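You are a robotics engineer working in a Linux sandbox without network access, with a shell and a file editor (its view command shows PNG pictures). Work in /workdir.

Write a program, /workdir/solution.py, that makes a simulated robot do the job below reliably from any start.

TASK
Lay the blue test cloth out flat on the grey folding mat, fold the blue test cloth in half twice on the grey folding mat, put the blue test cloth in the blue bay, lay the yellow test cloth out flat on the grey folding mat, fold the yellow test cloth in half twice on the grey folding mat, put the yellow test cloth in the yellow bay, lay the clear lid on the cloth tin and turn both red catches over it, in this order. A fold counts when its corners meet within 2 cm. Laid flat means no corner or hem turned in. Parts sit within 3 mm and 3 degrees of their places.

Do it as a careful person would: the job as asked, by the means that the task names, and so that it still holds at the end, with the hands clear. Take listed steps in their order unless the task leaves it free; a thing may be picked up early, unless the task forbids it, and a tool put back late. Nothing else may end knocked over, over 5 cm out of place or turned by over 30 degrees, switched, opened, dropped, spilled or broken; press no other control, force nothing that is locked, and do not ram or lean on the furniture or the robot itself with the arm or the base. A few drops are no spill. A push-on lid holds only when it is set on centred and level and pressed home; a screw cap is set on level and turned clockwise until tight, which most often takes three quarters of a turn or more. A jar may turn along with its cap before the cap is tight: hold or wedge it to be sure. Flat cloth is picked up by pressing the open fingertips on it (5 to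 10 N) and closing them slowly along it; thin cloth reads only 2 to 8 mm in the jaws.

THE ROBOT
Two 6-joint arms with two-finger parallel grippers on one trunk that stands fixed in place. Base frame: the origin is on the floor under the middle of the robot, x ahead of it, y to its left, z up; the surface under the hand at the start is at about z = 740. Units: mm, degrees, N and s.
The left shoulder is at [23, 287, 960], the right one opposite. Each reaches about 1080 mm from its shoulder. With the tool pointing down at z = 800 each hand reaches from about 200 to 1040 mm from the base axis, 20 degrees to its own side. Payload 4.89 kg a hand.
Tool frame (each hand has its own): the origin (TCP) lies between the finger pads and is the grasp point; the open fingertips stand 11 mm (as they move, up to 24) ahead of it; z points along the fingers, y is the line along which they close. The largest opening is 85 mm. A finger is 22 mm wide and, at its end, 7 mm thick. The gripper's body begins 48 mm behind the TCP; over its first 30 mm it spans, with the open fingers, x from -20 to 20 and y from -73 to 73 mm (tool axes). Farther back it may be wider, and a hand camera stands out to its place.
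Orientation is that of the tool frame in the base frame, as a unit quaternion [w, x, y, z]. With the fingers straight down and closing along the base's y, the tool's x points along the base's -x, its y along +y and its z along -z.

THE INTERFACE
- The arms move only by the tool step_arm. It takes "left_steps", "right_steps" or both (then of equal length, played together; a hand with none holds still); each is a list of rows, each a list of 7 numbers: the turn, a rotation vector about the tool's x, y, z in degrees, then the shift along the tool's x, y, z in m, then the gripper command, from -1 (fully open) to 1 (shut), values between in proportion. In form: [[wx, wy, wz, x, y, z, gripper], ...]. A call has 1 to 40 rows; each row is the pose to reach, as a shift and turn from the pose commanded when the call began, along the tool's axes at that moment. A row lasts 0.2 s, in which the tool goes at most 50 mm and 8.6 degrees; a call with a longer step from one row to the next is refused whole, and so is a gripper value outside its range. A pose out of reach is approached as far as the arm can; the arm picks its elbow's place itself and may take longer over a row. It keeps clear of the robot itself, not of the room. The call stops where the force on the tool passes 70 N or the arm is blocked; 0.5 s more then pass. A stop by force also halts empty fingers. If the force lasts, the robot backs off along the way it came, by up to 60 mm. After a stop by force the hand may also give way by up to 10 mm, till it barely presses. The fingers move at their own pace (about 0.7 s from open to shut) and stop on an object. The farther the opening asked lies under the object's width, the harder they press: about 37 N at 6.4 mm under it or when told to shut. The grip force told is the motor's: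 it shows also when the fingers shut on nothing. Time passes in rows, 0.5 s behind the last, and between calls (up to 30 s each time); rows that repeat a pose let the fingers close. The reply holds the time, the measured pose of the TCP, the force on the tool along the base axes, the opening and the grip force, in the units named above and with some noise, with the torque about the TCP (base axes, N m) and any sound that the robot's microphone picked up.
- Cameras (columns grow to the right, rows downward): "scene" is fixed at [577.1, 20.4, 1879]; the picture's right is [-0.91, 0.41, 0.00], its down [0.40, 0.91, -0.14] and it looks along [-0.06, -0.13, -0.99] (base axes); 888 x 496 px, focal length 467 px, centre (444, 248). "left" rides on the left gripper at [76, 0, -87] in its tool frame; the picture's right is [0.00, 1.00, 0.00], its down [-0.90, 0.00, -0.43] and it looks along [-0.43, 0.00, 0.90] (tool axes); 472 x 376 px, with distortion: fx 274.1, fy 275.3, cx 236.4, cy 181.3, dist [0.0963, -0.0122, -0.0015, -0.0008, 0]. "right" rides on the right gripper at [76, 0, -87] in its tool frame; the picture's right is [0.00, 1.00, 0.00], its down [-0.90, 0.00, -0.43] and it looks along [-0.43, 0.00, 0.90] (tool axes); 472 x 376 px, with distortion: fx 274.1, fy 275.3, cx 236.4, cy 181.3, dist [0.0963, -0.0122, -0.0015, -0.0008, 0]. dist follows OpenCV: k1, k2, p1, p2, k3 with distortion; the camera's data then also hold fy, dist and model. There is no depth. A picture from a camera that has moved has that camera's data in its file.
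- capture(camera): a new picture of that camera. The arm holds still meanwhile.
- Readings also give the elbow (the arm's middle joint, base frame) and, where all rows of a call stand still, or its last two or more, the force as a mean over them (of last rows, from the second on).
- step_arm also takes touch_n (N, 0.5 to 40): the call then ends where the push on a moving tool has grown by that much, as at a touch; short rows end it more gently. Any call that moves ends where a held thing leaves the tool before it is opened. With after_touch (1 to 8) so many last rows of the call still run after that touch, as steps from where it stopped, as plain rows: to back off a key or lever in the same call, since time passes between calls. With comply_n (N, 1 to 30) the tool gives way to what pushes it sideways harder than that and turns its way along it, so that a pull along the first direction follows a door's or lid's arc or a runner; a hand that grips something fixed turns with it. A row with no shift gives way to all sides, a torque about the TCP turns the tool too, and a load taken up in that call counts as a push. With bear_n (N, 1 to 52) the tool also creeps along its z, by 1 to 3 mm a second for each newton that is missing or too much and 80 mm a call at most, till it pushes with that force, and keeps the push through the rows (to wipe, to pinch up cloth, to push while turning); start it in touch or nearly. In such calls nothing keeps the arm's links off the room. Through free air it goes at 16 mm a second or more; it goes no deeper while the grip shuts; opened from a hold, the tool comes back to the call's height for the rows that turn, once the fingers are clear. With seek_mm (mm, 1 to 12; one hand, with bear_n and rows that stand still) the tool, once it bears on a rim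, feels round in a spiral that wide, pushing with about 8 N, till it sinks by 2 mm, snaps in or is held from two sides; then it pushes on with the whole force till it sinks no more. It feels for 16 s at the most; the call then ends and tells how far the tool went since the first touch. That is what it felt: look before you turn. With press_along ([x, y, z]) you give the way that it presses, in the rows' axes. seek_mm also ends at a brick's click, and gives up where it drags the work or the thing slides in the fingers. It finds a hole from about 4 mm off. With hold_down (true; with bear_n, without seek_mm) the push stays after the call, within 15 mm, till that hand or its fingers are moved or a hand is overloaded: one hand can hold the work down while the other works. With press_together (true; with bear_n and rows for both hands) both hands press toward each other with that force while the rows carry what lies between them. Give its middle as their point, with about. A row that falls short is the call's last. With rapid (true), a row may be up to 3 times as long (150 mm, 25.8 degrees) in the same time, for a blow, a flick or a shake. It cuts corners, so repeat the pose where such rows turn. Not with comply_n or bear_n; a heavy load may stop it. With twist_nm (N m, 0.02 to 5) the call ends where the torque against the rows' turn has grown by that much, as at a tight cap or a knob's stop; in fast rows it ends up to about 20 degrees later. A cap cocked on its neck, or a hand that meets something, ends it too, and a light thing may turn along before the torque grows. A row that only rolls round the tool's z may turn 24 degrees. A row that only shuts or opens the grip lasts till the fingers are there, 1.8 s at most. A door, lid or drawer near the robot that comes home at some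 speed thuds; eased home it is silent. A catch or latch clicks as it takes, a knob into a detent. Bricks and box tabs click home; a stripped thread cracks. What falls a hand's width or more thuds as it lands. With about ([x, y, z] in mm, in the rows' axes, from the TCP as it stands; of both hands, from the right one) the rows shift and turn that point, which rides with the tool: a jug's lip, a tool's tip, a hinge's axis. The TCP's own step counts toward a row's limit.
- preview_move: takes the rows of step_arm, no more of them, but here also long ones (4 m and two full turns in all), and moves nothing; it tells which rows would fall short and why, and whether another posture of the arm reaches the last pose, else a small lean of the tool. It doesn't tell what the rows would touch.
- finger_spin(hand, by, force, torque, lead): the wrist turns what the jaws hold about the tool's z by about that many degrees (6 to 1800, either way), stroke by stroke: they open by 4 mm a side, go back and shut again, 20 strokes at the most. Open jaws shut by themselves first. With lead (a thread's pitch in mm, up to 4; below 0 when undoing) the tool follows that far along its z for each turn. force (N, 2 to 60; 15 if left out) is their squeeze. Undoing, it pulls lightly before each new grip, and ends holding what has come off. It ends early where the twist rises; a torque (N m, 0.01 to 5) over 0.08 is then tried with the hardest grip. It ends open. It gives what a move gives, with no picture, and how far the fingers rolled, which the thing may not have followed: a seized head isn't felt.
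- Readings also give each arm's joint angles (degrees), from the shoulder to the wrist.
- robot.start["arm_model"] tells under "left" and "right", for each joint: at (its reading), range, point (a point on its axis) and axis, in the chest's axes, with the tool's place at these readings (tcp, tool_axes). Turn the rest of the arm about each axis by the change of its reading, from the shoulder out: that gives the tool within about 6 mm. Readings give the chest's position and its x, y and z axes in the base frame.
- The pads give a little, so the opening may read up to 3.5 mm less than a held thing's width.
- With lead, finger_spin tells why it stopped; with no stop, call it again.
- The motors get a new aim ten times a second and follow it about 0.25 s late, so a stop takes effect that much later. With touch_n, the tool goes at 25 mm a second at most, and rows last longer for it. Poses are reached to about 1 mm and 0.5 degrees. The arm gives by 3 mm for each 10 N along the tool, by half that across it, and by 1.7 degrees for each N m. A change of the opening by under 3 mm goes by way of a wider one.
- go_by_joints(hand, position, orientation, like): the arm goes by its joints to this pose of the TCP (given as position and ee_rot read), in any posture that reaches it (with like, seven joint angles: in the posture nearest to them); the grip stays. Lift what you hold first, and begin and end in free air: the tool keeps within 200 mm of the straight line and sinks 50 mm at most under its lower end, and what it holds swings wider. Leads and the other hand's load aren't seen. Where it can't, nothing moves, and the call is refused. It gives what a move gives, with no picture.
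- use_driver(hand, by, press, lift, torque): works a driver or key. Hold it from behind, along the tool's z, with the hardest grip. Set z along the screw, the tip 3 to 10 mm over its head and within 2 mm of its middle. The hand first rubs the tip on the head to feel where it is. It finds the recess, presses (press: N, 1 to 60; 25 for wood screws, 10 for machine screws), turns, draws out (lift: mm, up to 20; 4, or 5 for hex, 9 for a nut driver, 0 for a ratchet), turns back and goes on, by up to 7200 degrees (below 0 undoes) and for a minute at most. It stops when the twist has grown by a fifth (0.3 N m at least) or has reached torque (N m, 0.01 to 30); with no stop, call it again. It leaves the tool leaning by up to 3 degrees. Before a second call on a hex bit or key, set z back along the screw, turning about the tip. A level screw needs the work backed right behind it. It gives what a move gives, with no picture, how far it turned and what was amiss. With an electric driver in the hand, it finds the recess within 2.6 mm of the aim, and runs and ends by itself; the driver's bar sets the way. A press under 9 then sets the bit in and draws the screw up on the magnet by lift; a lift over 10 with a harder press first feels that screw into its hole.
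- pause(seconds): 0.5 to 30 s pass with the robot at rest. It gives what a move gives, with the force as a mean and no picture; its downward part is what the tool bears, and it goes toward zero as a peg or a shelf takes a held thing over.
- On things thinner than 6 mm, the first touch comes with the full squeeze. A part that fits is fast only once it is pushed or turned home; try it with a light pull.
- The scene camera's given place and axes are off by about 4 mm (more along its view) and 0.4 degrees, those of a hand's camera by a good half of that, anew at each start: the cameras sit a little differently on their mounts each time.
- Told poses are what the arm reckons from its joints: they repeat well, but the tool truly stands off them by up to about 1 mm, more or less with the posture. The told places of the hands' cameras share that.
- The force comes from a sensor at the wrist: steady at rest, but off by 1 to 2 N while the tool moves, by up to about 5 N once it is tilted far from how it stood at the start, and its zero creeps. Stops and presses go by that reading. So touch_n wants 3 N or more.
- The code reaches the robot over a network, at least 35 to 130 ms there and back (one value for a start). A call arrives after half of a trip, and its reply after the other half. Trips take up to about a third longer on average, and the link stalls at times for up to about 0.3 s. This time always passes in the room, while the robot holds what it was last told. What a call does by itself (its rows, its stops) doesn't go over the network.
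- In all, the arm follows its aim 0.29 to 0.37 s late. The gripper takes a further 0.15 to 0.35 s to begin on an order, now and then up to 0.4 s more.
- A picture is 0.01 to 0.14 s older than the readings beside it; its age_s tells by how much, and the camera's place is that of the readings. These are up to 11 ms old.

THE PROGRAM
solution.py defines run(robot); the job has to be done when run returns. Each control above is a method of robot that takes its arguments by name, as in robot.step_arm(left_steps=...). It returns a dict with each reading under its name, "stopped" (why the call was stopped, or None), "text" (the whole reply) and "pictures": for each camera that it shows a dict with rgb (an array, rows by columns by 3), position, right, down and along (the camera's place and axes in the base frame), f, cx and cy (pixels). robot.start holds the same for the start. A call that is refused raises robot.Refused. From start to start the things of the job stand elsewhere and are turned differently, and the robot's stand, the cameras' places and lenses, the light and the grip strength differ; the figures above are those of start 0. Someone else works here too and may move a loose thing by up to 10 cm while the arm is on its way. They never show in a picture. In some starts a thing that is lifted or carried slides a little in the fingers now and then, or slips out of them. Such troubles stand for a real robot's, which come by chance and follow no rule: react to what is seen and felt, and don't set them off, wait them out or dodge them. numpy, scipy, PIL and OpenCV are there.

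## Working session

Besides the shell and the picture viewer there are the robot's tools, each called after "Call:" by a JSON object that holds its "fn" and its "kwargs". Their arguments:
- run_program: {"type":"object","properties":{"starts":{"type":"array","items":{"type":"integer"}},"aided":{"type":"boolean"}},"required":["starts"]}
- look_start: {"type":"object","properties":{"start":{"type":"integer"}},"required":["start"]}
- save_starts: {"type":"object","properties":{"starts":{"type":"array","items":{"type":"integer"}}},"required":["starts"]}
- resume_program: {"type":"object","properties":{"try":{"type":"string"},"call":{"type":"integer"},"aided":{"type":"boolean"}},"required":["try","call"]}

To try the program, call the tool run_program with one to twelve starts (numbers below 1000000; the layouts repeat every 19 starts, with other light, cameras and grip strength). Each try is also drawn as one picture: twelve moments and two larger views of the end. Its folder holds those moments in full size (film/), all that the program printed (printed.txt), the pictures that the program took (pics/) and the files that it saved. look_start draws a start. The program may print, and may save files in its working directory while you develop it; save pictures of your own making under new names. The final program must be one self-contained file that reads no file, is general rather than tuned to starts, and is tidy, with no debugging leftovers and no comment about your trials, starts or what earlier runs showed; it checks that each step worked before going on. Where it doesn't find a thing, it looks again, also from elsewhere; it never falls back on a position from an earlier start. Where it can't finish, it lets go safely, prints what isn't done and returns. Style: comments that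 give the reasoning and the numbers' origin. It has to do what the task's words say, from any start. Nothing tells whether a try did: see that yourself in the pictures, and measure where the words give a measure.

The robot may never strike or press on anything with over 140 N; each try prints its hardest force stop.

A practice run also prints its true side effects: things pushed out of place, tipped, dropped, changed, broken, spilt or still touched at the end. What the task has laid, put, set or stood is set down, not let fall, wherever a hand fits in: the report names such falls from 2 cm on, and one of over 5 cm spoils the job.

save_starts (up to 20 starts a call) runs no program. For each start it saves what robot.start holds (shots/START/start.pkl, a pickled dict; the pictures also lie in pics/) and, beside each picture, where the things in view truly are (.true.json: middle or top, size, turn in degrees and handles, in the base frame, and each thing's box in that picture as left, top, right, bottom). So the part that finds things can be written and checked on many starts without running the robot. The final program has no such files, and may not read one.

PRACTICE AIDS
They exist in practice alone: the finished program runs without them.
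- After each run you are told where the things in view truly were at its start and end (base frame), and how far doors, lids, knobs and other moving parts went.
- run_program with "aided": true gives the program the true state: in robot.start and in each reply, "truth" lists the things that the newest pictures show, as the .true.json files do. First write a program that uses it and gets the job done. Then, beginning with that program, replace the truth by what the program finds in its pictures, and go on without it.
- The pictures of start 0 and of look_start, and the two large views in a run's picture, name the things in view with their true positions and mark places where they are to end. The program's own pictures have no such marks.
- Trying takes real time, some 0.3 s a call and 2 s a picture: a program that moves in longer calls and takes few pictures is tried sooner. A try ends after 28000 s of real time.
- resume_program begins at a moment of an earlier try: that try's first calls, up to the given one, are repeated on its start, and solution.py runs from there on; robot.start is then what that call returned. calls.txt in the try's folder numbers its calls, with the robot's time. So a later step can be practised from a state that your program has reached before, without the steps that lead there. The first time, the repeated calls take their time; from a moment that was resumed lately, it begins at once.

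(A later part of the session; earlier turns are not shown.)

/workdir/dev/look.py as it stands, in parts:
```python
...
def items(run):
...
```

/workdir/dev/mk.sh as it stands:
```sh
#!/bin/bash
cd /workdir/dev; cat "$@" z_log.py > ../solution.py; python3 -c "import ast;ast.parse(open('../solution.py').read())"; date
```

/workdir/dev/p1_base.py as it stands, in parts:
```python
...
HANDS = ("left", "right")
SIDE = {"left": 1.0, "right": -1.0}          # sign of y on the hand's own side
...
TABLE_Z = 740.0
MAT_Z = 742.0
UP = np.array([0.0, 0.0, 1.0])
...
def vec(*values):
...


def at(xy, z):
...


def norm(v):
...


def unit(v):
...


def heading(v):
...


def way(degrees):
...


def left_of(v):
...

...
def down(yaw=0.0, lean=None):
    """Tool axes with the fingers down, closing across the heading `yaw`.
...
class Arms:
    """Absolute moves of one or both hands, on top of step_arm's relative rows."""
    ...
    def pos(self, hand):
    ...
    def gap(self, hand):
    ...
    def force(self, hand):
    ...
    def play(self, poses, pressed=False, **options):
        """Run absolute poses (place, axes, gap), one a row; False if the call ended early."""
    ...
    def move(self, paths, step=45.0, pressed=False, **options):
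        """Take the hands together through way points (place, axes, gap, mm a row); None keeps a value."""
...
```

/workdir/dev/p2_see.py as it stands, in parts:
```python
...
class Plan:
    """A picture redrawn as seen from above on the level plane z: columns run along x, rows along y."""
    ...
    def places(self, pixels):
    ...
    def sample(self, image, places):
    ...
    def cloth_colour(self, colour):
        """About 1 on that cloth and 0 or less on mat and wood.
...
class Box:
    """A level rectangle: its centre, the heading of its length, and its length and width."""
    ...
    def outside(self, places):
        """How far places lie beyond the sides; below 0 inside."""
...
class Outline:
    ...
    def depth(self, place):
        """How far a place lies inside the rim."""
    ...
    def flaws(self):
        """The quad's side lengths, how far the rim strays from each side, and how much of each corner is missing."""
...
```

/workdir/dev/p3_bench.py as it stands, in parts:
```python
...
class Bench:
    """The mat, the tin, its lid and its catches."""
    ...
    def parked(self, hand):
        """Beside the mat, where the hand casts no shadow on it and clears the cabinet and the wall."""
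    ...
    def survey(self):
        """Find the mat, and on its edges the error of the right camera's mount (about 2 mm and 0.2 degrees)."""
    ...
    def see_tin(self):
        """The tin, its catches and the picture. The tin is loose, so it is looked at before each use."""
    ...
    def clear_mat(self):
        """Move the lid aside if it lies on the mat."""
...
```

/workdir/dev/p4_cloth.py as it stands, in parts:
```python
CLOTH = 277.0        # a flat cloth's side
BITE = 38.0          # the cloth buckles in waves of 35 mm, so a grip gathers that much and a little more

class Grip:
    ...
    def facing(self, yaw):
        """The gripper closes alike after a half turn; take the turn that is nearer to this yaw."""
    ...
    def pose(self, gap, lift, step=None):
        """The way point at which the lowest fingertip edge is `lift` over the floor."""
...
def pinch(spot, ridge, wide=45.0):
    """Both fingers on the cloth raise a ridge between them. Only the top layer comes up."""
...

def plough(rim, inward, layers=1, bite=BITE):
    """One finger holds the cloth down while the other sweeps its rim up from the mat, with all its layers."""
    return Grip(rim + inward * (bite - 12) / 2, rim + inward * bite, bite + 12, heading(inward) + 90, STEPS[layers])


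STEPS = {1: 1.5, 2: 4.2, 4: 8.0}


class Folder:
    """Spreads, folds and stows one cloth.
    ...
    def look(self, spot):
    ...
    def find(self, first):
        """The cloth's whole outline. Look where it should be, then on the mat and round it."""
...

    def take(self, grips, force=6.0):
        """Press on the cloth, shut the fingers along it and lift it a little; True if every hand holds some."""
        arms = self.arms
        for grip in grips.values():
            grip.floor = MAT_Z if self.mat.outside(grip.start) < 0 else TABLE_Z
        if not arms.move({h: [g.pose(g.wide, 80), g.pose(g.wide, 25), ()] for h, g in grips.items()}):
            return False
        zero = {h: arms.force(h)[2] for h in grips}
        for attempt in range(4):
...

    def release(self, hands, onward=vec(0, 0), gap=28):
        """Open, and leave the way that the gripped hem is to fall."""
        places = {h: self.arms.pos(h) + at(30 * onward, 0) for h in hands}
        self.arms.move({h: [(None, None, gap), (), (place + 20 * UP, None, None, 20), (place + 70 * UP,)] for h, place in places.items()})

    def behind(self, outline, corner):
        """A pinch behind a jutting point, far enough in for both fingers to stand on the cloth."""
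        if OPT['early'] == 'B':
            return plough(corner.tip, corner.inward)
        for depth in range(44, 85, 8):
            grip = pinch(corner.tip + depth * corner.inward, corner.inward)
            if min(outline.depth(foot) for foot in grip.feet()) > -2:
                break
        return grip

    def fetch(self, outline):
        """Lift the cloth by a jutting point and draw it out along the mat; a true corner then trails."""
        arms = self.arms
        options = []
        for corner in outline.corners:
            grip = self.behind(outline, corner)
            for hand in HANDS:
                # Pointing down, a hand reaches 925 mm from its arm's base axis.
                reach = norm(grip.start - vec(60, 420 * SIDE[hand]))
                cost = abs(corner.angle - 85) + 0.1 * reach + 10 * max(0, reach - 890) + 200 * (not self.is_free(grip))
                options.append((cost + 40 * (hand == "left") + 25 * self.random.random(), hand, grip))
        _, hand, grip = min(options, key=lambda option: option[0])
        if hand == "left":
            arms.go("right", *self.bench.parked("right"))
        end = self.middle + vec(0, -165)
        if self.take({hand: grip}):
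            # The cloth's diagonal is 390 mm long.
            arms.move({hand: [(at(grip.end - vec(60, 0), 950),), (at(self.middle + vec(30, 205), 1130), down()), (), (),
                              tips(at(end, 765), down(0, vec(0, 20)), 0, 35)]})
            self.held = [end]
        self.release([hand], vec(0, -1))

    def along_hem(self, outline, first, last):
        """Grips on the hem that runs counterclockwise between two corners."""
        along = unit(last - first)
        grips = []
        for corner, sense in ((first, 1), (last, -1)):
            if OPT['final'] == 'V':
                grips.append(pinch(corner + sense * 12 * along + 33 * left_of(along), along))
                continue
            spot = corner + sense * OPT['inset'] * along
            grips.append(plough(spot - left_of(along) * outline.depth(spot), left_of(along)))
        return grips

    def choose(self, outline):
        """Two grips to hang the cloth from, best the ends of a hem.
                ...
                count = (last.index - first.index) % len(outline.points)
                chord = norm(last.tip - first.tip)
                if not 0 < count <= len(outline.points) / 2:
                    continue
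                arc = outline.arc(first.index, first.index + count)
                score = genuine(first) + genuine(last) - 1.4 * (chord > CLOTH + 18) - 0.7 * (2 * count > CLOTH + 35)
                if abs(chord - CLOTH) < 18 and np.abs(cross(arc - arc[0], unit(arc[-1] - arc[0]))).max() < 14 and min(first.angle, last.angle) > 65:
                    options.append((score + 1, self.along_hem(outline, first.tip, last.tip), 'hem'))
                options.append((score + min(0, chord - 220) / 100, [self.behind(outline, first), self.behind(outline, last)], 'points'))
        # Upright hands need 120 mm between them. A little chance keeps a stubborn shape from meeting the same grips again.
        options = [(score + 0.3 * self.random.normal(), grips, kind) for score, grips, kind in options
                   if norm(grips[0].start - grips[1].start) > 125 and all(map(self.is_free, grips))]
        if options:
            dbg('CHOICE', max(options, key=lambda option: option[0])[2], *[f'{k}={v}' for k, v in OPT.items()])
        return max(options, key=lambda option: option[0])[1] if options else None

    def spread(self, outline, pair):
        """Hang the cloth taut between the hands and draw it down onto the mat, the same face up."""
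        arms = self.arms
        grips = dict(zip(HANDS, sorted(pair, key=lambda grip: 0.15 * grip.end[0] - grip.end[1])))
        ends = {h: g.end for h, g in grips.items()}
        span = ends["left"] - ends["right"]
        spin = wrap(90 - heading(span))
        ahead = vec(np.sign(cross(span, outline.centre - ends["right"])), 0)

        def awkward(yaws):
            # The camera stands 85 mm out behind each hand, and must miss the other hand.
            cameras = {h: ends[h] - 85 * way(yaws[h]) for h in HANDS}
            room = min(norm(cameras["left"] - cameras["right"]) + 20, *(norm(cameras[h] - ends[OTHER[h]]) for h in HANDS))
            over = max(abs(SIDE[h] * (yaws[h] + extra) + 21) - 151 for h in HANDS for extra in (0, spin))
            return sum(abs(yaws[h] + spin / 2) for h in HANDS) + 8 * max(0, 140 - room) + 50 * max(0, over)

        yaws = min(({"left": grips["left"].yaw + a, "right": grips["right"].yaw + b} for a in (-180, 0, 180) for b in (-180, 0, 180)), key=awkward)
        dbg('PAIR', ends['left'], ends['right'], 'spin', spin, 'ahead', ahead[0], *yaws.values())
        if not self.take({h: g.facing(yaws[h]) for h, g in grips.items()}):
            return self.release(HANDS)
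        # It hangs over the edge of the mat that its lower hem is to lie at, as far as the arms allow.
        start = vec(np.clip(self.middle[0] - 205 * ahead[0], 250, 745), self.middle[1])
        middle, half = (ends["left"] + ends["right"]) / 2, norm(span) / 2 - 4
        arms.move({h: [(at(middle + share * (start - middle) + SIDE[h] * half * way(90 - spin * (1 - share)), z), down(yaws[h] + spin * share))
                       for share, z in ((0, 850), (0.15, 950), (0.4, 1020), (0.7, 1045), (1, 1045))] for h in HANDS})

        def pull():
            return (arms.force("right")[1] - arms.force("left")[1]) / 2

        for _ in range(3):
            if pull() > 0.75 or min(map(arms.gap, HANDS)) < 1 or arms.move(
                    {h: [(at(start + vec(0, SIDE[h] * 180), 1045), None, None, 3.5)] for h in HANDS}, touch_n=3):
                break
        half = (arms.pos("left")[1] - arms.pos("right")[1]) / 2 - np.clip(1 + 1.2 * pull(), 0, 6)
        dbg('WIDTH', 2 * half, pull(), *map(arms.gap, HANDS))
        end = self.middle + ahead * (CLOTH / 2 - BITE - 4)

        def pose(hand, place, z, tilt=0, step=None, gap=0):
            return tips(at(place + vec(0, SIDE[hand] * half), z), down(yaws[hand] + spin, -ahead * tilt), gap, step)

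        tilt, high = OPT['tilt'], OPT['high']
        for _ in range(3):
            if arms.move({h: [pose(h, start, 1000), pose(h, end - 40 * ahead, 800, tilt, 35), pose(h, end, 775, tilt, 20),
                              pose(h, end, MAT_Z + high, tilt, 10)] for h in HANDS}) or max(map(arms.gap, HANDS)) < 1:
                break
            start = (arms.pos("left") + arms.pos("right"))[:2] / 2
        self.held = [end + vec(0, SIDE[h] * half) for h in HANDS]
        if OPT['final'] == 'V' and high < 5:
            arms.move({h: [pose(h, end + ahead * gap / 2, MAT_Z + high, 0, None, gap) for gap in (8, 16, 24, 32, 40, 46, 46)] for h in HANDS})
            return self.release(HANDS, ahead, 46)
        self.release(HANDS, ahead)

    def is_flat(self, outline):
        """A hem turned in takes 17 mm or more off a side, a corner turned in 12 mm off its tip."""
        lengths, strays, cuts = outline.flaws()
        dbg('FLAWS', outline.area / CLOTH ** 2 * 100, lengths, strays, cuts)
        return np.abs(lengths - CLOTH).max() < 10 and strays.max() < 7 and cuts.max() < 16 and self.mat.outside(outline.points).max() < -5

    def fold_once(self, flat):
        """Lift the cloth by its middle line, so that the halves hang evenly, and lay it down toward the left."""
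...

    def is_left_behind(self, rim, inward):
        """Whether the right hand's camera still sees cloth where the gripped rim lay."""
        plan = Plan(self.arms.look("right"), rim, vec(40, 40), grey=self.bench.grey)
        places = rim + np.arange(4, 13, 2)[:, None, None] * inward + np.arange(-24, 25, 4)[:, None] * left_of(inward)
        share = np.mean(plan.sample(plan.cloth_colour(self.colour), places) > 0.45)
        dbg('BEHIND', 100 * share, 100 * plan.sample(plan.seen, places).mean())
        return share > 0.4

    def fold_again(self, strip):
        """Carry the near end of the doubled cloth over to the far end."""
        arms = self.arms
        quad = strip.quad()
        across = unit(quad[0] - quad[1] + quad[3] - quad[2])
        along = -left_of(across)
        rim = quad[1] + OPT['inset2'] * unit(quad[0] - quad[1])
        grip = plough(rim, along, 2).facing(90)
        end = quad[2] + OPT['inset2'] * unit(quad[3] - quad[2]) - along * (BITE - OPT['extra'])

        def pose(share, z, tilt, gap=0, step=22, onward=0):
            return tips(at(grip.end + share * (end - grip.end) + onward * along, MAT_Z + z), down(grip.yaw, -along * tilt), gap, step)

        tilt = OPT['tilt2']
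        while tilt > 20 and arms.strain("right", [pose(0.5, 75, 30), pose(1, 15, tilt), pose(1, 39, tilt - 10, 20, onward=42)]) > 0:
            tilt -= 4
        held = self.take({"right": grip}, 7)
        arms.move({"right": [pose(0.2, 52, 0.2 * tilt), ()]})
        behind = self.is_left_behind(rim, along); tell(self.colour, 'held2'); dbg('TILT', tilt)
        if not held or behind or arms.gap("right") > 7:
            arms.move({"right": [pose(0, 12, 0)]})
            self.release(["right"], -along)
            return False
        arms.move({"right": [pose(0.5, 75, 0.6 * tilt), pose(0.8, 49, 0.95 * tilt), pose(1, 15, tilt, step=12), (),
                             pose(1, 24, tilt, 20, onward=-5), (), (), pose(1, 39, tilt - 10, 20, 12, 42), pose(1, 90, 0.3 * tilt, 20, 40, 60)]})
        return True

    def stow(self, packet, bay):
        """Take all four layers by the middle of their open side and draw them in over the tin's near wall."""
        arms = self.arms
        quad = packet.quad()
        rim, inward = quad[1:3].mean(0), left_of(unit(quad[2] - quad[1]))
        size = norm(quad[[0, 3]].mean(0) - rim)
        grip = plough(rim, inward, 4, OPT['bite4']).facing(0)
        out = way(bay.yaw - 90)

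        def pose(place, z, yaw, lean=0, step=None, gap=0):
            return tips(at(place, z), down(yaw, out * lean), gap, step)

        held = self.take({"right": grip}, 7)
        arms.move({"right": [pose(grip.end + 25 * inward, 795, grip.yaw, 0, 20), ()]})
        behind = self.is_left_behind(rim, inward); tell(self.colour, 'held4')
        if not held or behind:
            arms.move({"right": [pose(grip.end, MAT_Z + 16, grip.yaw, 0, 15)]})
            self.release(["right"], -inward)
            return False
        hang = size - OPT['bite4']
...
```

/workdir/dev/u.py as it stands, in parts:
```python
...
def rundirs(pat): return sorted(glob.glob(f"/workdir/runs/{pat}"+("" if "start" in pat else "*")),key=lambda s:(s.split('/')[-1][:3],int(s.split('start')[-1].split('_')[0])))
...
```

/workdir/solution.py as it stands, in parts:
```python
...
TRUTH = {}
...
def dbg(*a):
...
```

```bash
cd /workdir/dev; python3 - <<'E'
s=open('p4_cloth.py').read()
def rep(a,b):
    global s
    assert s.count(a)==1,(s.count(a),a)
    s=s.replace(a,b)
def between(a,b,new):
    global s
    i=s.index(a); j=s.index(b,i)
    s=s[:i]+new+s[j:]
rep('''def plough(rim, inward, layers=1, bite=BITE):''','''def plough(rim, inward, step=1.5, bite=BITE):''')
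rep('''heading(inward) + 90, STEPS[layers])


STEPS = {1: 1.5, 2: 4.2, 4: 8.0}
''','''heading(inward) + 90, step)


def by_hands(pair):
    """The left hand takes the grip farther left, or else the nearer one."""
    return dict(zip(HANDS, sorted(pair, key=lambda grip: 0.15 * grip.end[0] - grip.end[1])))
''')
between('    def take(self','    def release(','''    def bear(self, grips, force):
        """Set the open fingertips on the cloth and find the depth at which they press with this force."""
        arms = self.arms
        for grip in grips.values():
            grip.floor = MAT_Z if self.mat.outside(grip.start) < 0 else TABLE_Z
        if not arms.move({h: [g.pose(g.wide, 80), g.pose(g.wide, 25), ()] for h, g in grips.items()}):
            return False
        zero = {h: arms.force(h)[2] for h in grips}
        for attempt in range(4):
            if not arms.move({h: [g.pose(g.wide, -g.press, 9), (), ()] for h, g in grips.items()}, pressed=attempt > 0):
                return False
            felt = {h: arms.force(h)[2] - zero[h] for h in grips}
            for hand, grip in grips.items():
                grip.press += 2.0 if felt[hand] < 1 else (force - felt[hand]) * GIVE
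            if min(felt.values()) >= 1:
                break
        dbg('FELT', *felt.values())
        return True

    def take(self, grips, force=6.0):
        """Press on the cloth, shut the fingers along it and lift it a little; True if every hand holds some."""
        arms = self.arms
        if not self.bear(grips, force):
            return False
        shares = [*np.linspace(1, 0, 8), 0]
        for _ in range(3):
            # The fingers follow their order a row later than the arm does. Shut, they are so stiff that they
            # chatter on the mat, so they leave it as soon as the cloth stands between them.
            rows = {h: [g.pose(g.wide * now, (force * GIVE + 1.5) * max(0, 1 - now / 0.3) - g.press)[:2] + (g.wide * then,)
                        for now, then in zip(shares, shares[1:])] for h, g in grips.items()}
            if arms.play(rows, pressed=True) or max(map(arms.gap, grips)) < 5:
                break
            left = max(arms.gap(h) / g.wide for h, g in grips.items())
            shares = [left] + [share for share in shares if share < left - 0.07 or share == 0]
        arms.move({h: [g.pose(0, 20 + max(0, -g.press), 12)] for h, g in grips.items()}, pressed=True)
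        dbg('GRIP', *[arms.gap(h) for h in grips])
        # Empty fingers read under 1 mm.
        return all(arms.gap(h) > 1.0 for h in grips)

''')
rep('''BITE = 38.0 ''','''GIVE = 1 / 3         # mm by which the arm gives for a newton along the tool
BITE = 38.0 ''')
between('    def behind(self','    def fetch(','')
rep("grip = self.behind(outline, corner)","grip = plough(corner.tip, corner.inward)")
rep("[self.behind(outline, first), self.behind(outline, last)]","[plough(c.tip, c.inward) for c in (first, last)]")
rep("end = self.middle + vec(0, -165)","end = self.middle + vec(0, -165 if hand == \"right\" else -100)")
rep("(at(self.middle + vec(30, 205), 1130), down())","(at(end + vec(30, 370), 1130), down())")
between("            if OPT['final'] == 'V':\n                grips","            spot = corner + sense","")
between("        # Upright hands need 120","        if options:","""
        def has_room(first, last):
            # Upright hands need 125 mm side by side. One behind the other, the left wrist stands out between them.
            span = last.start - first.start
            return norm(span) > (125 if abs(span[1]) > 0.45 * norm(span) else 215)

        # A little chance keeps a stubborn shape from meeting the same grips again.
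        options = [(score + 0.3 * self.random.normal(), grips, kind) for score, grips, kind in options
                   if has_room(*grips) and all(map(self.is_free, grips))]
""")
rep("grips = dict(zip(HANDS, sorted(pair, key=lambda grip: 0.15 * grip.end[0] - grip.end[1])))\n        ends","grips = by_hands(pair)\n        ends")
rep("end = self.middle + ahead * (CLOTH / 2 - BITE - 4)","end = self.middle + ahead * (CLOTH / 2 - BITE + 16)")
rep("self.middle[0] - 205 * ahead[0]","self.middle[0] - 190 * ahead[0]")
between("        if OPT['final'] == 'V' and high","        self.release(HANDS, ahead)\n\n    def is_flat","")
rep('''    def is_flat(self''','''    def smooth(self, outline):
        """Slide the cloth by the hem that trailed, so that the hem that was held rolls out from under it."""
        arms = self.arms
        quad = outline.quad()
        first, last = max(zip(quad, np.roll(quad, -1, 0)), key=lambda ends: norm(np.mean(ends, 0) - np.mean(self.held, 0)))
        along = unit(last - first)
        inward = left_of(along)
        spots = first + 50 * along, last - 50 * along
        grips = by_hands([pinch(spot + inward * (16 - outline.depth(spot)), inward, 50).facing(0) for spot in spots])
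        room = -self.mat.outside(np.array(spots)).max() if abs(inward[0]) > 0.7 else 0
        if room > 30 and self.bear(grips, 5.0):
            poses = {h: g.pose(g.wide, -g.press) for h, g in grips.items()}
            shift = at(-inward * min(room - 15, OPT['drag']), 0)
            arms.move({h: [(p, None, None), (p + shift + vec(0, 1.5 * SIDE[h], 0), None, None, 8), (), (p + shift + 40 * UP, None, None, 20)]
                       for h, (p, *_) in poses.items()}, pressed=True)

    def is_flat(self''')
between("    def is_left_behind","    def fold_again",'''    def is_left_behind(self, places):
        """Whether the right hand's camera still sees cloth at these places."""
        plan = Plan(self.arms.look("right"), places.mean(0), vec(60, 60), grey=self.bench.grey)
        share = np.mean(plan.sample(plan.cloth_colour(self.colour), places) > 0.45)
        dbg('BEHIND', 100 * share, 100 * plan.sample(plan.seen, places).mean())
        return share > 0.3

''')
rep("grip = plough(rim, along, 2).facing(90)","grip = plough(rim, along, OPT['step2']).facing(90)")
between('''        held = self.take({"right": grip}, 7)
        arms.move({"right": [pose(0.2''','''                             pose(1, 24, tilt''','''        held = self.take({"right": grip}, OPT['force2'])
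        arms.move({"right": [pose(0.2, 52, 0.2 * tilt), pose(0.5, 75, 0.6 * tilt), (), ()]})
        behind = self.is_left_behind(np.array([quad[1] + a * along + b * across for a in range(15, 41, 5) for b in range(5, 41, 5)]))
        tell(self.colour, 'held2'); dbg('TILT', tilt)
        if not held or behind or arms.gap("right") > 7:
            arms.move({"right": [pose(0.2, 52, 0.2 * tilt), pose(-0.05, 12, 0)]})
            self.release(["right"], -along)
            return False
        arms.move({"right": [pose(0.8, 49, 0.95 * tilt), pose(1, 15, tilt, step=12), (),
''')
between("        rim, inward = quad[1:3]","        out = way(bay.yaw","""        quad = np.roll(quad, -OPT['side4'], 0)
        rim, inward = quad[:2].mean(0), left_of(unit(quad[1] - quad[0]))
        size = norm(quad[2:].mean(0) - rim)
        grip = plough(rim, inward, OPT['step4'], OPT['bite4']).facing(90 * OPT['side4'] - 90)
""")
between('''        held = self.take({"right": grip}, 7)
        arms.move({"right": [pose(grip.end + 25''','''            arms.move({"right": [pose(grip.end, MAT_Z + 16''','''        held = self.take({"right": grip}, OPT['force4'])
        if not held:
''')
open('p4_cloth.py','w').write(s)
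E
cat > d0.py <<'E'

OPT = dict(inset=27, tilt=0, high=12, drag=42, inset2=60, extra=10, tilt2=52, step2=1, force2=7, side4=0, step4=1, force4=7, bite4=38, lean4=22)
def cloth(name): return TRUTH[name + ' test cloth']
def corners(name): return np.array(cloth(name)['own_corners'])
def tell(name, tag=''):
    if name + ' test cloth' in TRUTH: dbg('TRUE', tag, name, corners(name), str(cloth(name)['lies_open']), cloth(name)['top_z'])
E
cat > f1.py <<'E'
def run(robot):
    a = Arms(robot); b = Bench(a)
    rng = np.random.default_rng(int(abs(a.pos('right').sum() * 100) + 1000 * robot.start['pictures']['scene']['f']))
    pick = lambda *v: v[rng.integers(len(v))]
    b.survey(); b.see_tin(); b.clear_mat()
    for colour, off, sx in (('blue', (315, 140), -90), ('yellow', (340, -130), 90)):
        f = Folder(a, b, colour); f.random = rng
        o = f.find(b.mat + off)
        for it in range(8):
            tell(colour, f'it{it}')
            flat = f.is_flat(o)
            if not flat and o.area > 0.86 * CLOTH ** 2 and len(f.held) == 2:
                f.smooth(o); o = f.find(f.middle); tell(colour, 'smooth'); flat = f.is_flat(o)
            if flat or it == 7: break
            OPT.update(pick(dict(tilt=0, high=12), dict(tilt=-12, high=9)), inset=pick(27, 44))
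            pair = f.choose(o) if f.mat.outside(o.centre) < 0 else None
            if pair: f.spread(o, pair)
            else: f.fetch(o)
            o = f.find(f.middle)
        OPT.update(inset2=pick(45, 65), step2=pick(0.3, 1.5), force2=pick(7, 11), side4=pick(0, 0, 1), step4=pick(0.5, 2), bite4=pick(38, 46))
        dbg('KW', *[f'{k}={v}' for k, v in OPT.items()])
        for k in range(2):
            ok = f.fold_once(o); o = f.find(f.middle); tell(colour, 'fold1'); dbg('QUAD', o.quad(), *o.flaws())
            if ok: break
        for k in range(3):
            ok = f.fold_again(o); o = f.find(o.centre); tell(colour, 'fold2'); dbg('QUAD', o.quad(), *o.flaws())
            if ok: break
        tin = b.see_tin()[0]; bay = Box(tin.centre + sx * way(tin.yaw), tin.yaw, (174, 174))
        for k in range(3):
            if f.stow(o, bay): break
            o = f.find(o.centre); tell(colour, 'again')
        b.see_tin(); tell(colour, 'bay'); dbg('BAY', bay.centre, b.tin.centre - tin.centre)
    a.move({h: [b.parked(h)] for h in HANDS})
E
cat > an.py <<'E'
import glob,re,ast,sys,numpy as np
from u import rundirs
def parse(l):
    c=np.array(ast.literal_eval(l[l.index('[['):l.index(']]')+2])); return c,float(l.split()[-2])
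def pairs(c):
    best=min(([(0,1),(2,3)],[(0,3),(1,2)]),key=lambda p:sum(np.linalg.norm(c[a]-c[b]) for a,b in p))
    best=sorted(best,key=lambda p:c[p[0],0])
    return '/'.join(f"{np.linalg.norm(c[a,:2]-c[b,:2]):.0f}:{np.linalg.norm(c[a]-c[b]):.0f}" for a,b in best)
def four(c):
    d=c[:,None]-c[None]; return f"{np.linalg.norm(d[...,:2],axis=-1).max():.0f}:{np.linalg.norm(d,axis=-1).max():.0f}"
if __name__=='__main__':
  keys=sys.argv[2:]
  for d in rundirs(sys.argv[1]):
    s=''; kw={}
    for l in open(d+'/log.txt'):
        w=l.split()
        if not w: continue
        if l.startswith('TRUE'):
            c,op=parse(l)
            if w[1]=='it0': s+='\n'+d.split('start')[1]+w[2][0]+' '
            elif w[1].startswith('it'): s+=f"{op*100:.0f} "; last=c
            elif w[1]=='smooth': s+=f"~{op*100:.0f} "; last=c
            elif w[1]=='fold1': s+=f"\n     z{[int(z-742) for z in last[:,2]]} F1 {pairs(c)} "
            elif w[1] in('fold2','bay'): s+=f"{w[1]} {four(c)} "
            if w[1]=='bay': s+=' '.join(k+'='+kw[k] for k in keys)
        elif l.startswith('KW'): kw=dict(x.split('=') for x in w[1:])
        elif l.startswith('CHOICE'):
            k=dict(x.split('=') for x in w[2:]); s+= 'B' if w[1]=='points' else w[1][0]+k['inset']+'t'+k['tilt']; s+='>'
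        elif l.startswith('GRIP') and min(map(float,w[1:]))<=1: s+='!'
        elif l.startswith('GRIP') and max(map(float,w[1:]))>5: s+='#'
        elif l.startswith('BEHIND'): s+=f"b{float(w[1]):.0f} "
        elif 'STOP' in l and 'touch_n' not in l: s+='(stop)' if 'limit' in l else '(slip)'
        elif 'out of reach' in l: s+='(reach)'
        elif 'Error' in l or 'Trouble' in l: s+=l.strip()[:80]
    print(s[1:] if s[:1]=='\n' else s)
E
./mk.sh p1_base.py p2_see.py p3_bench.py p4_cloth.py d0.py f1.py; python3 -m pyflakes ../solution.py 2>/dev/null; sed -n '/def stow/,$p' p4_cloth.py
```

```text
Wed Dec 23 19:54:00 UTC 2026
    def stow(self, packet, bay):
        """Take all four layers by the middle of their open side and draw them in over the tin's near wall."""
        arms = self.arms
        quad = packet.quad()
        quad = np.roll(quad, -OPT['side4'], 0)
        rim, inward = quad[:2].mean(0), left_of(unit(quad[1] - quad[0]))
        size = norm(quad[2:].mean(0) - rim)
        grip = plough(rim, inward, OPT['step4'], OPT['bite4']).facing(90 * OPT['side4'] - 90)
        out = way(bay.yaw - 90)

        def pose(place, z, yaw, lean=0, step=None, gap=0):
            return tips(at(place, z), down(yaw, out * lean), gap, step)

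        held = self.take({"right": grip}, OPT['force4'])
        if not held:
            arms.move({"right": [pose(grip.end, MAT_Z + 16, grip.yaw, 0, 15)]})
            self.release(["right"], -inward)
            return False
        hang = size - OPT['bite4']
        end = bay.centre + out * (size / 2 - OPT['bite4'] + 4)
        lean = OPT['lean4']
        arms.move({"right": [pose(grip.end + 50 * inward, 765 + hang, grip.yaw, 0, 25), pose(bay.centre - 125 * out, 768 + hang, bay.yaw, 0, 30), (),
                             pose(bay.centre - 20 * out, 812, bay.yaw, 0.7 * lean, 20), pose(end - 12 * out, 785, bay.yaw, lean, 15),
                             pose(end, 764, bay.yaw, lean, 12)]})
        place = arms.pos("right")
        arms.move({"right": [(None, None, 26), (), (place + 30 * UP, None, None, 12), (place + at(-50 * out, 130),)]})
        return True
```

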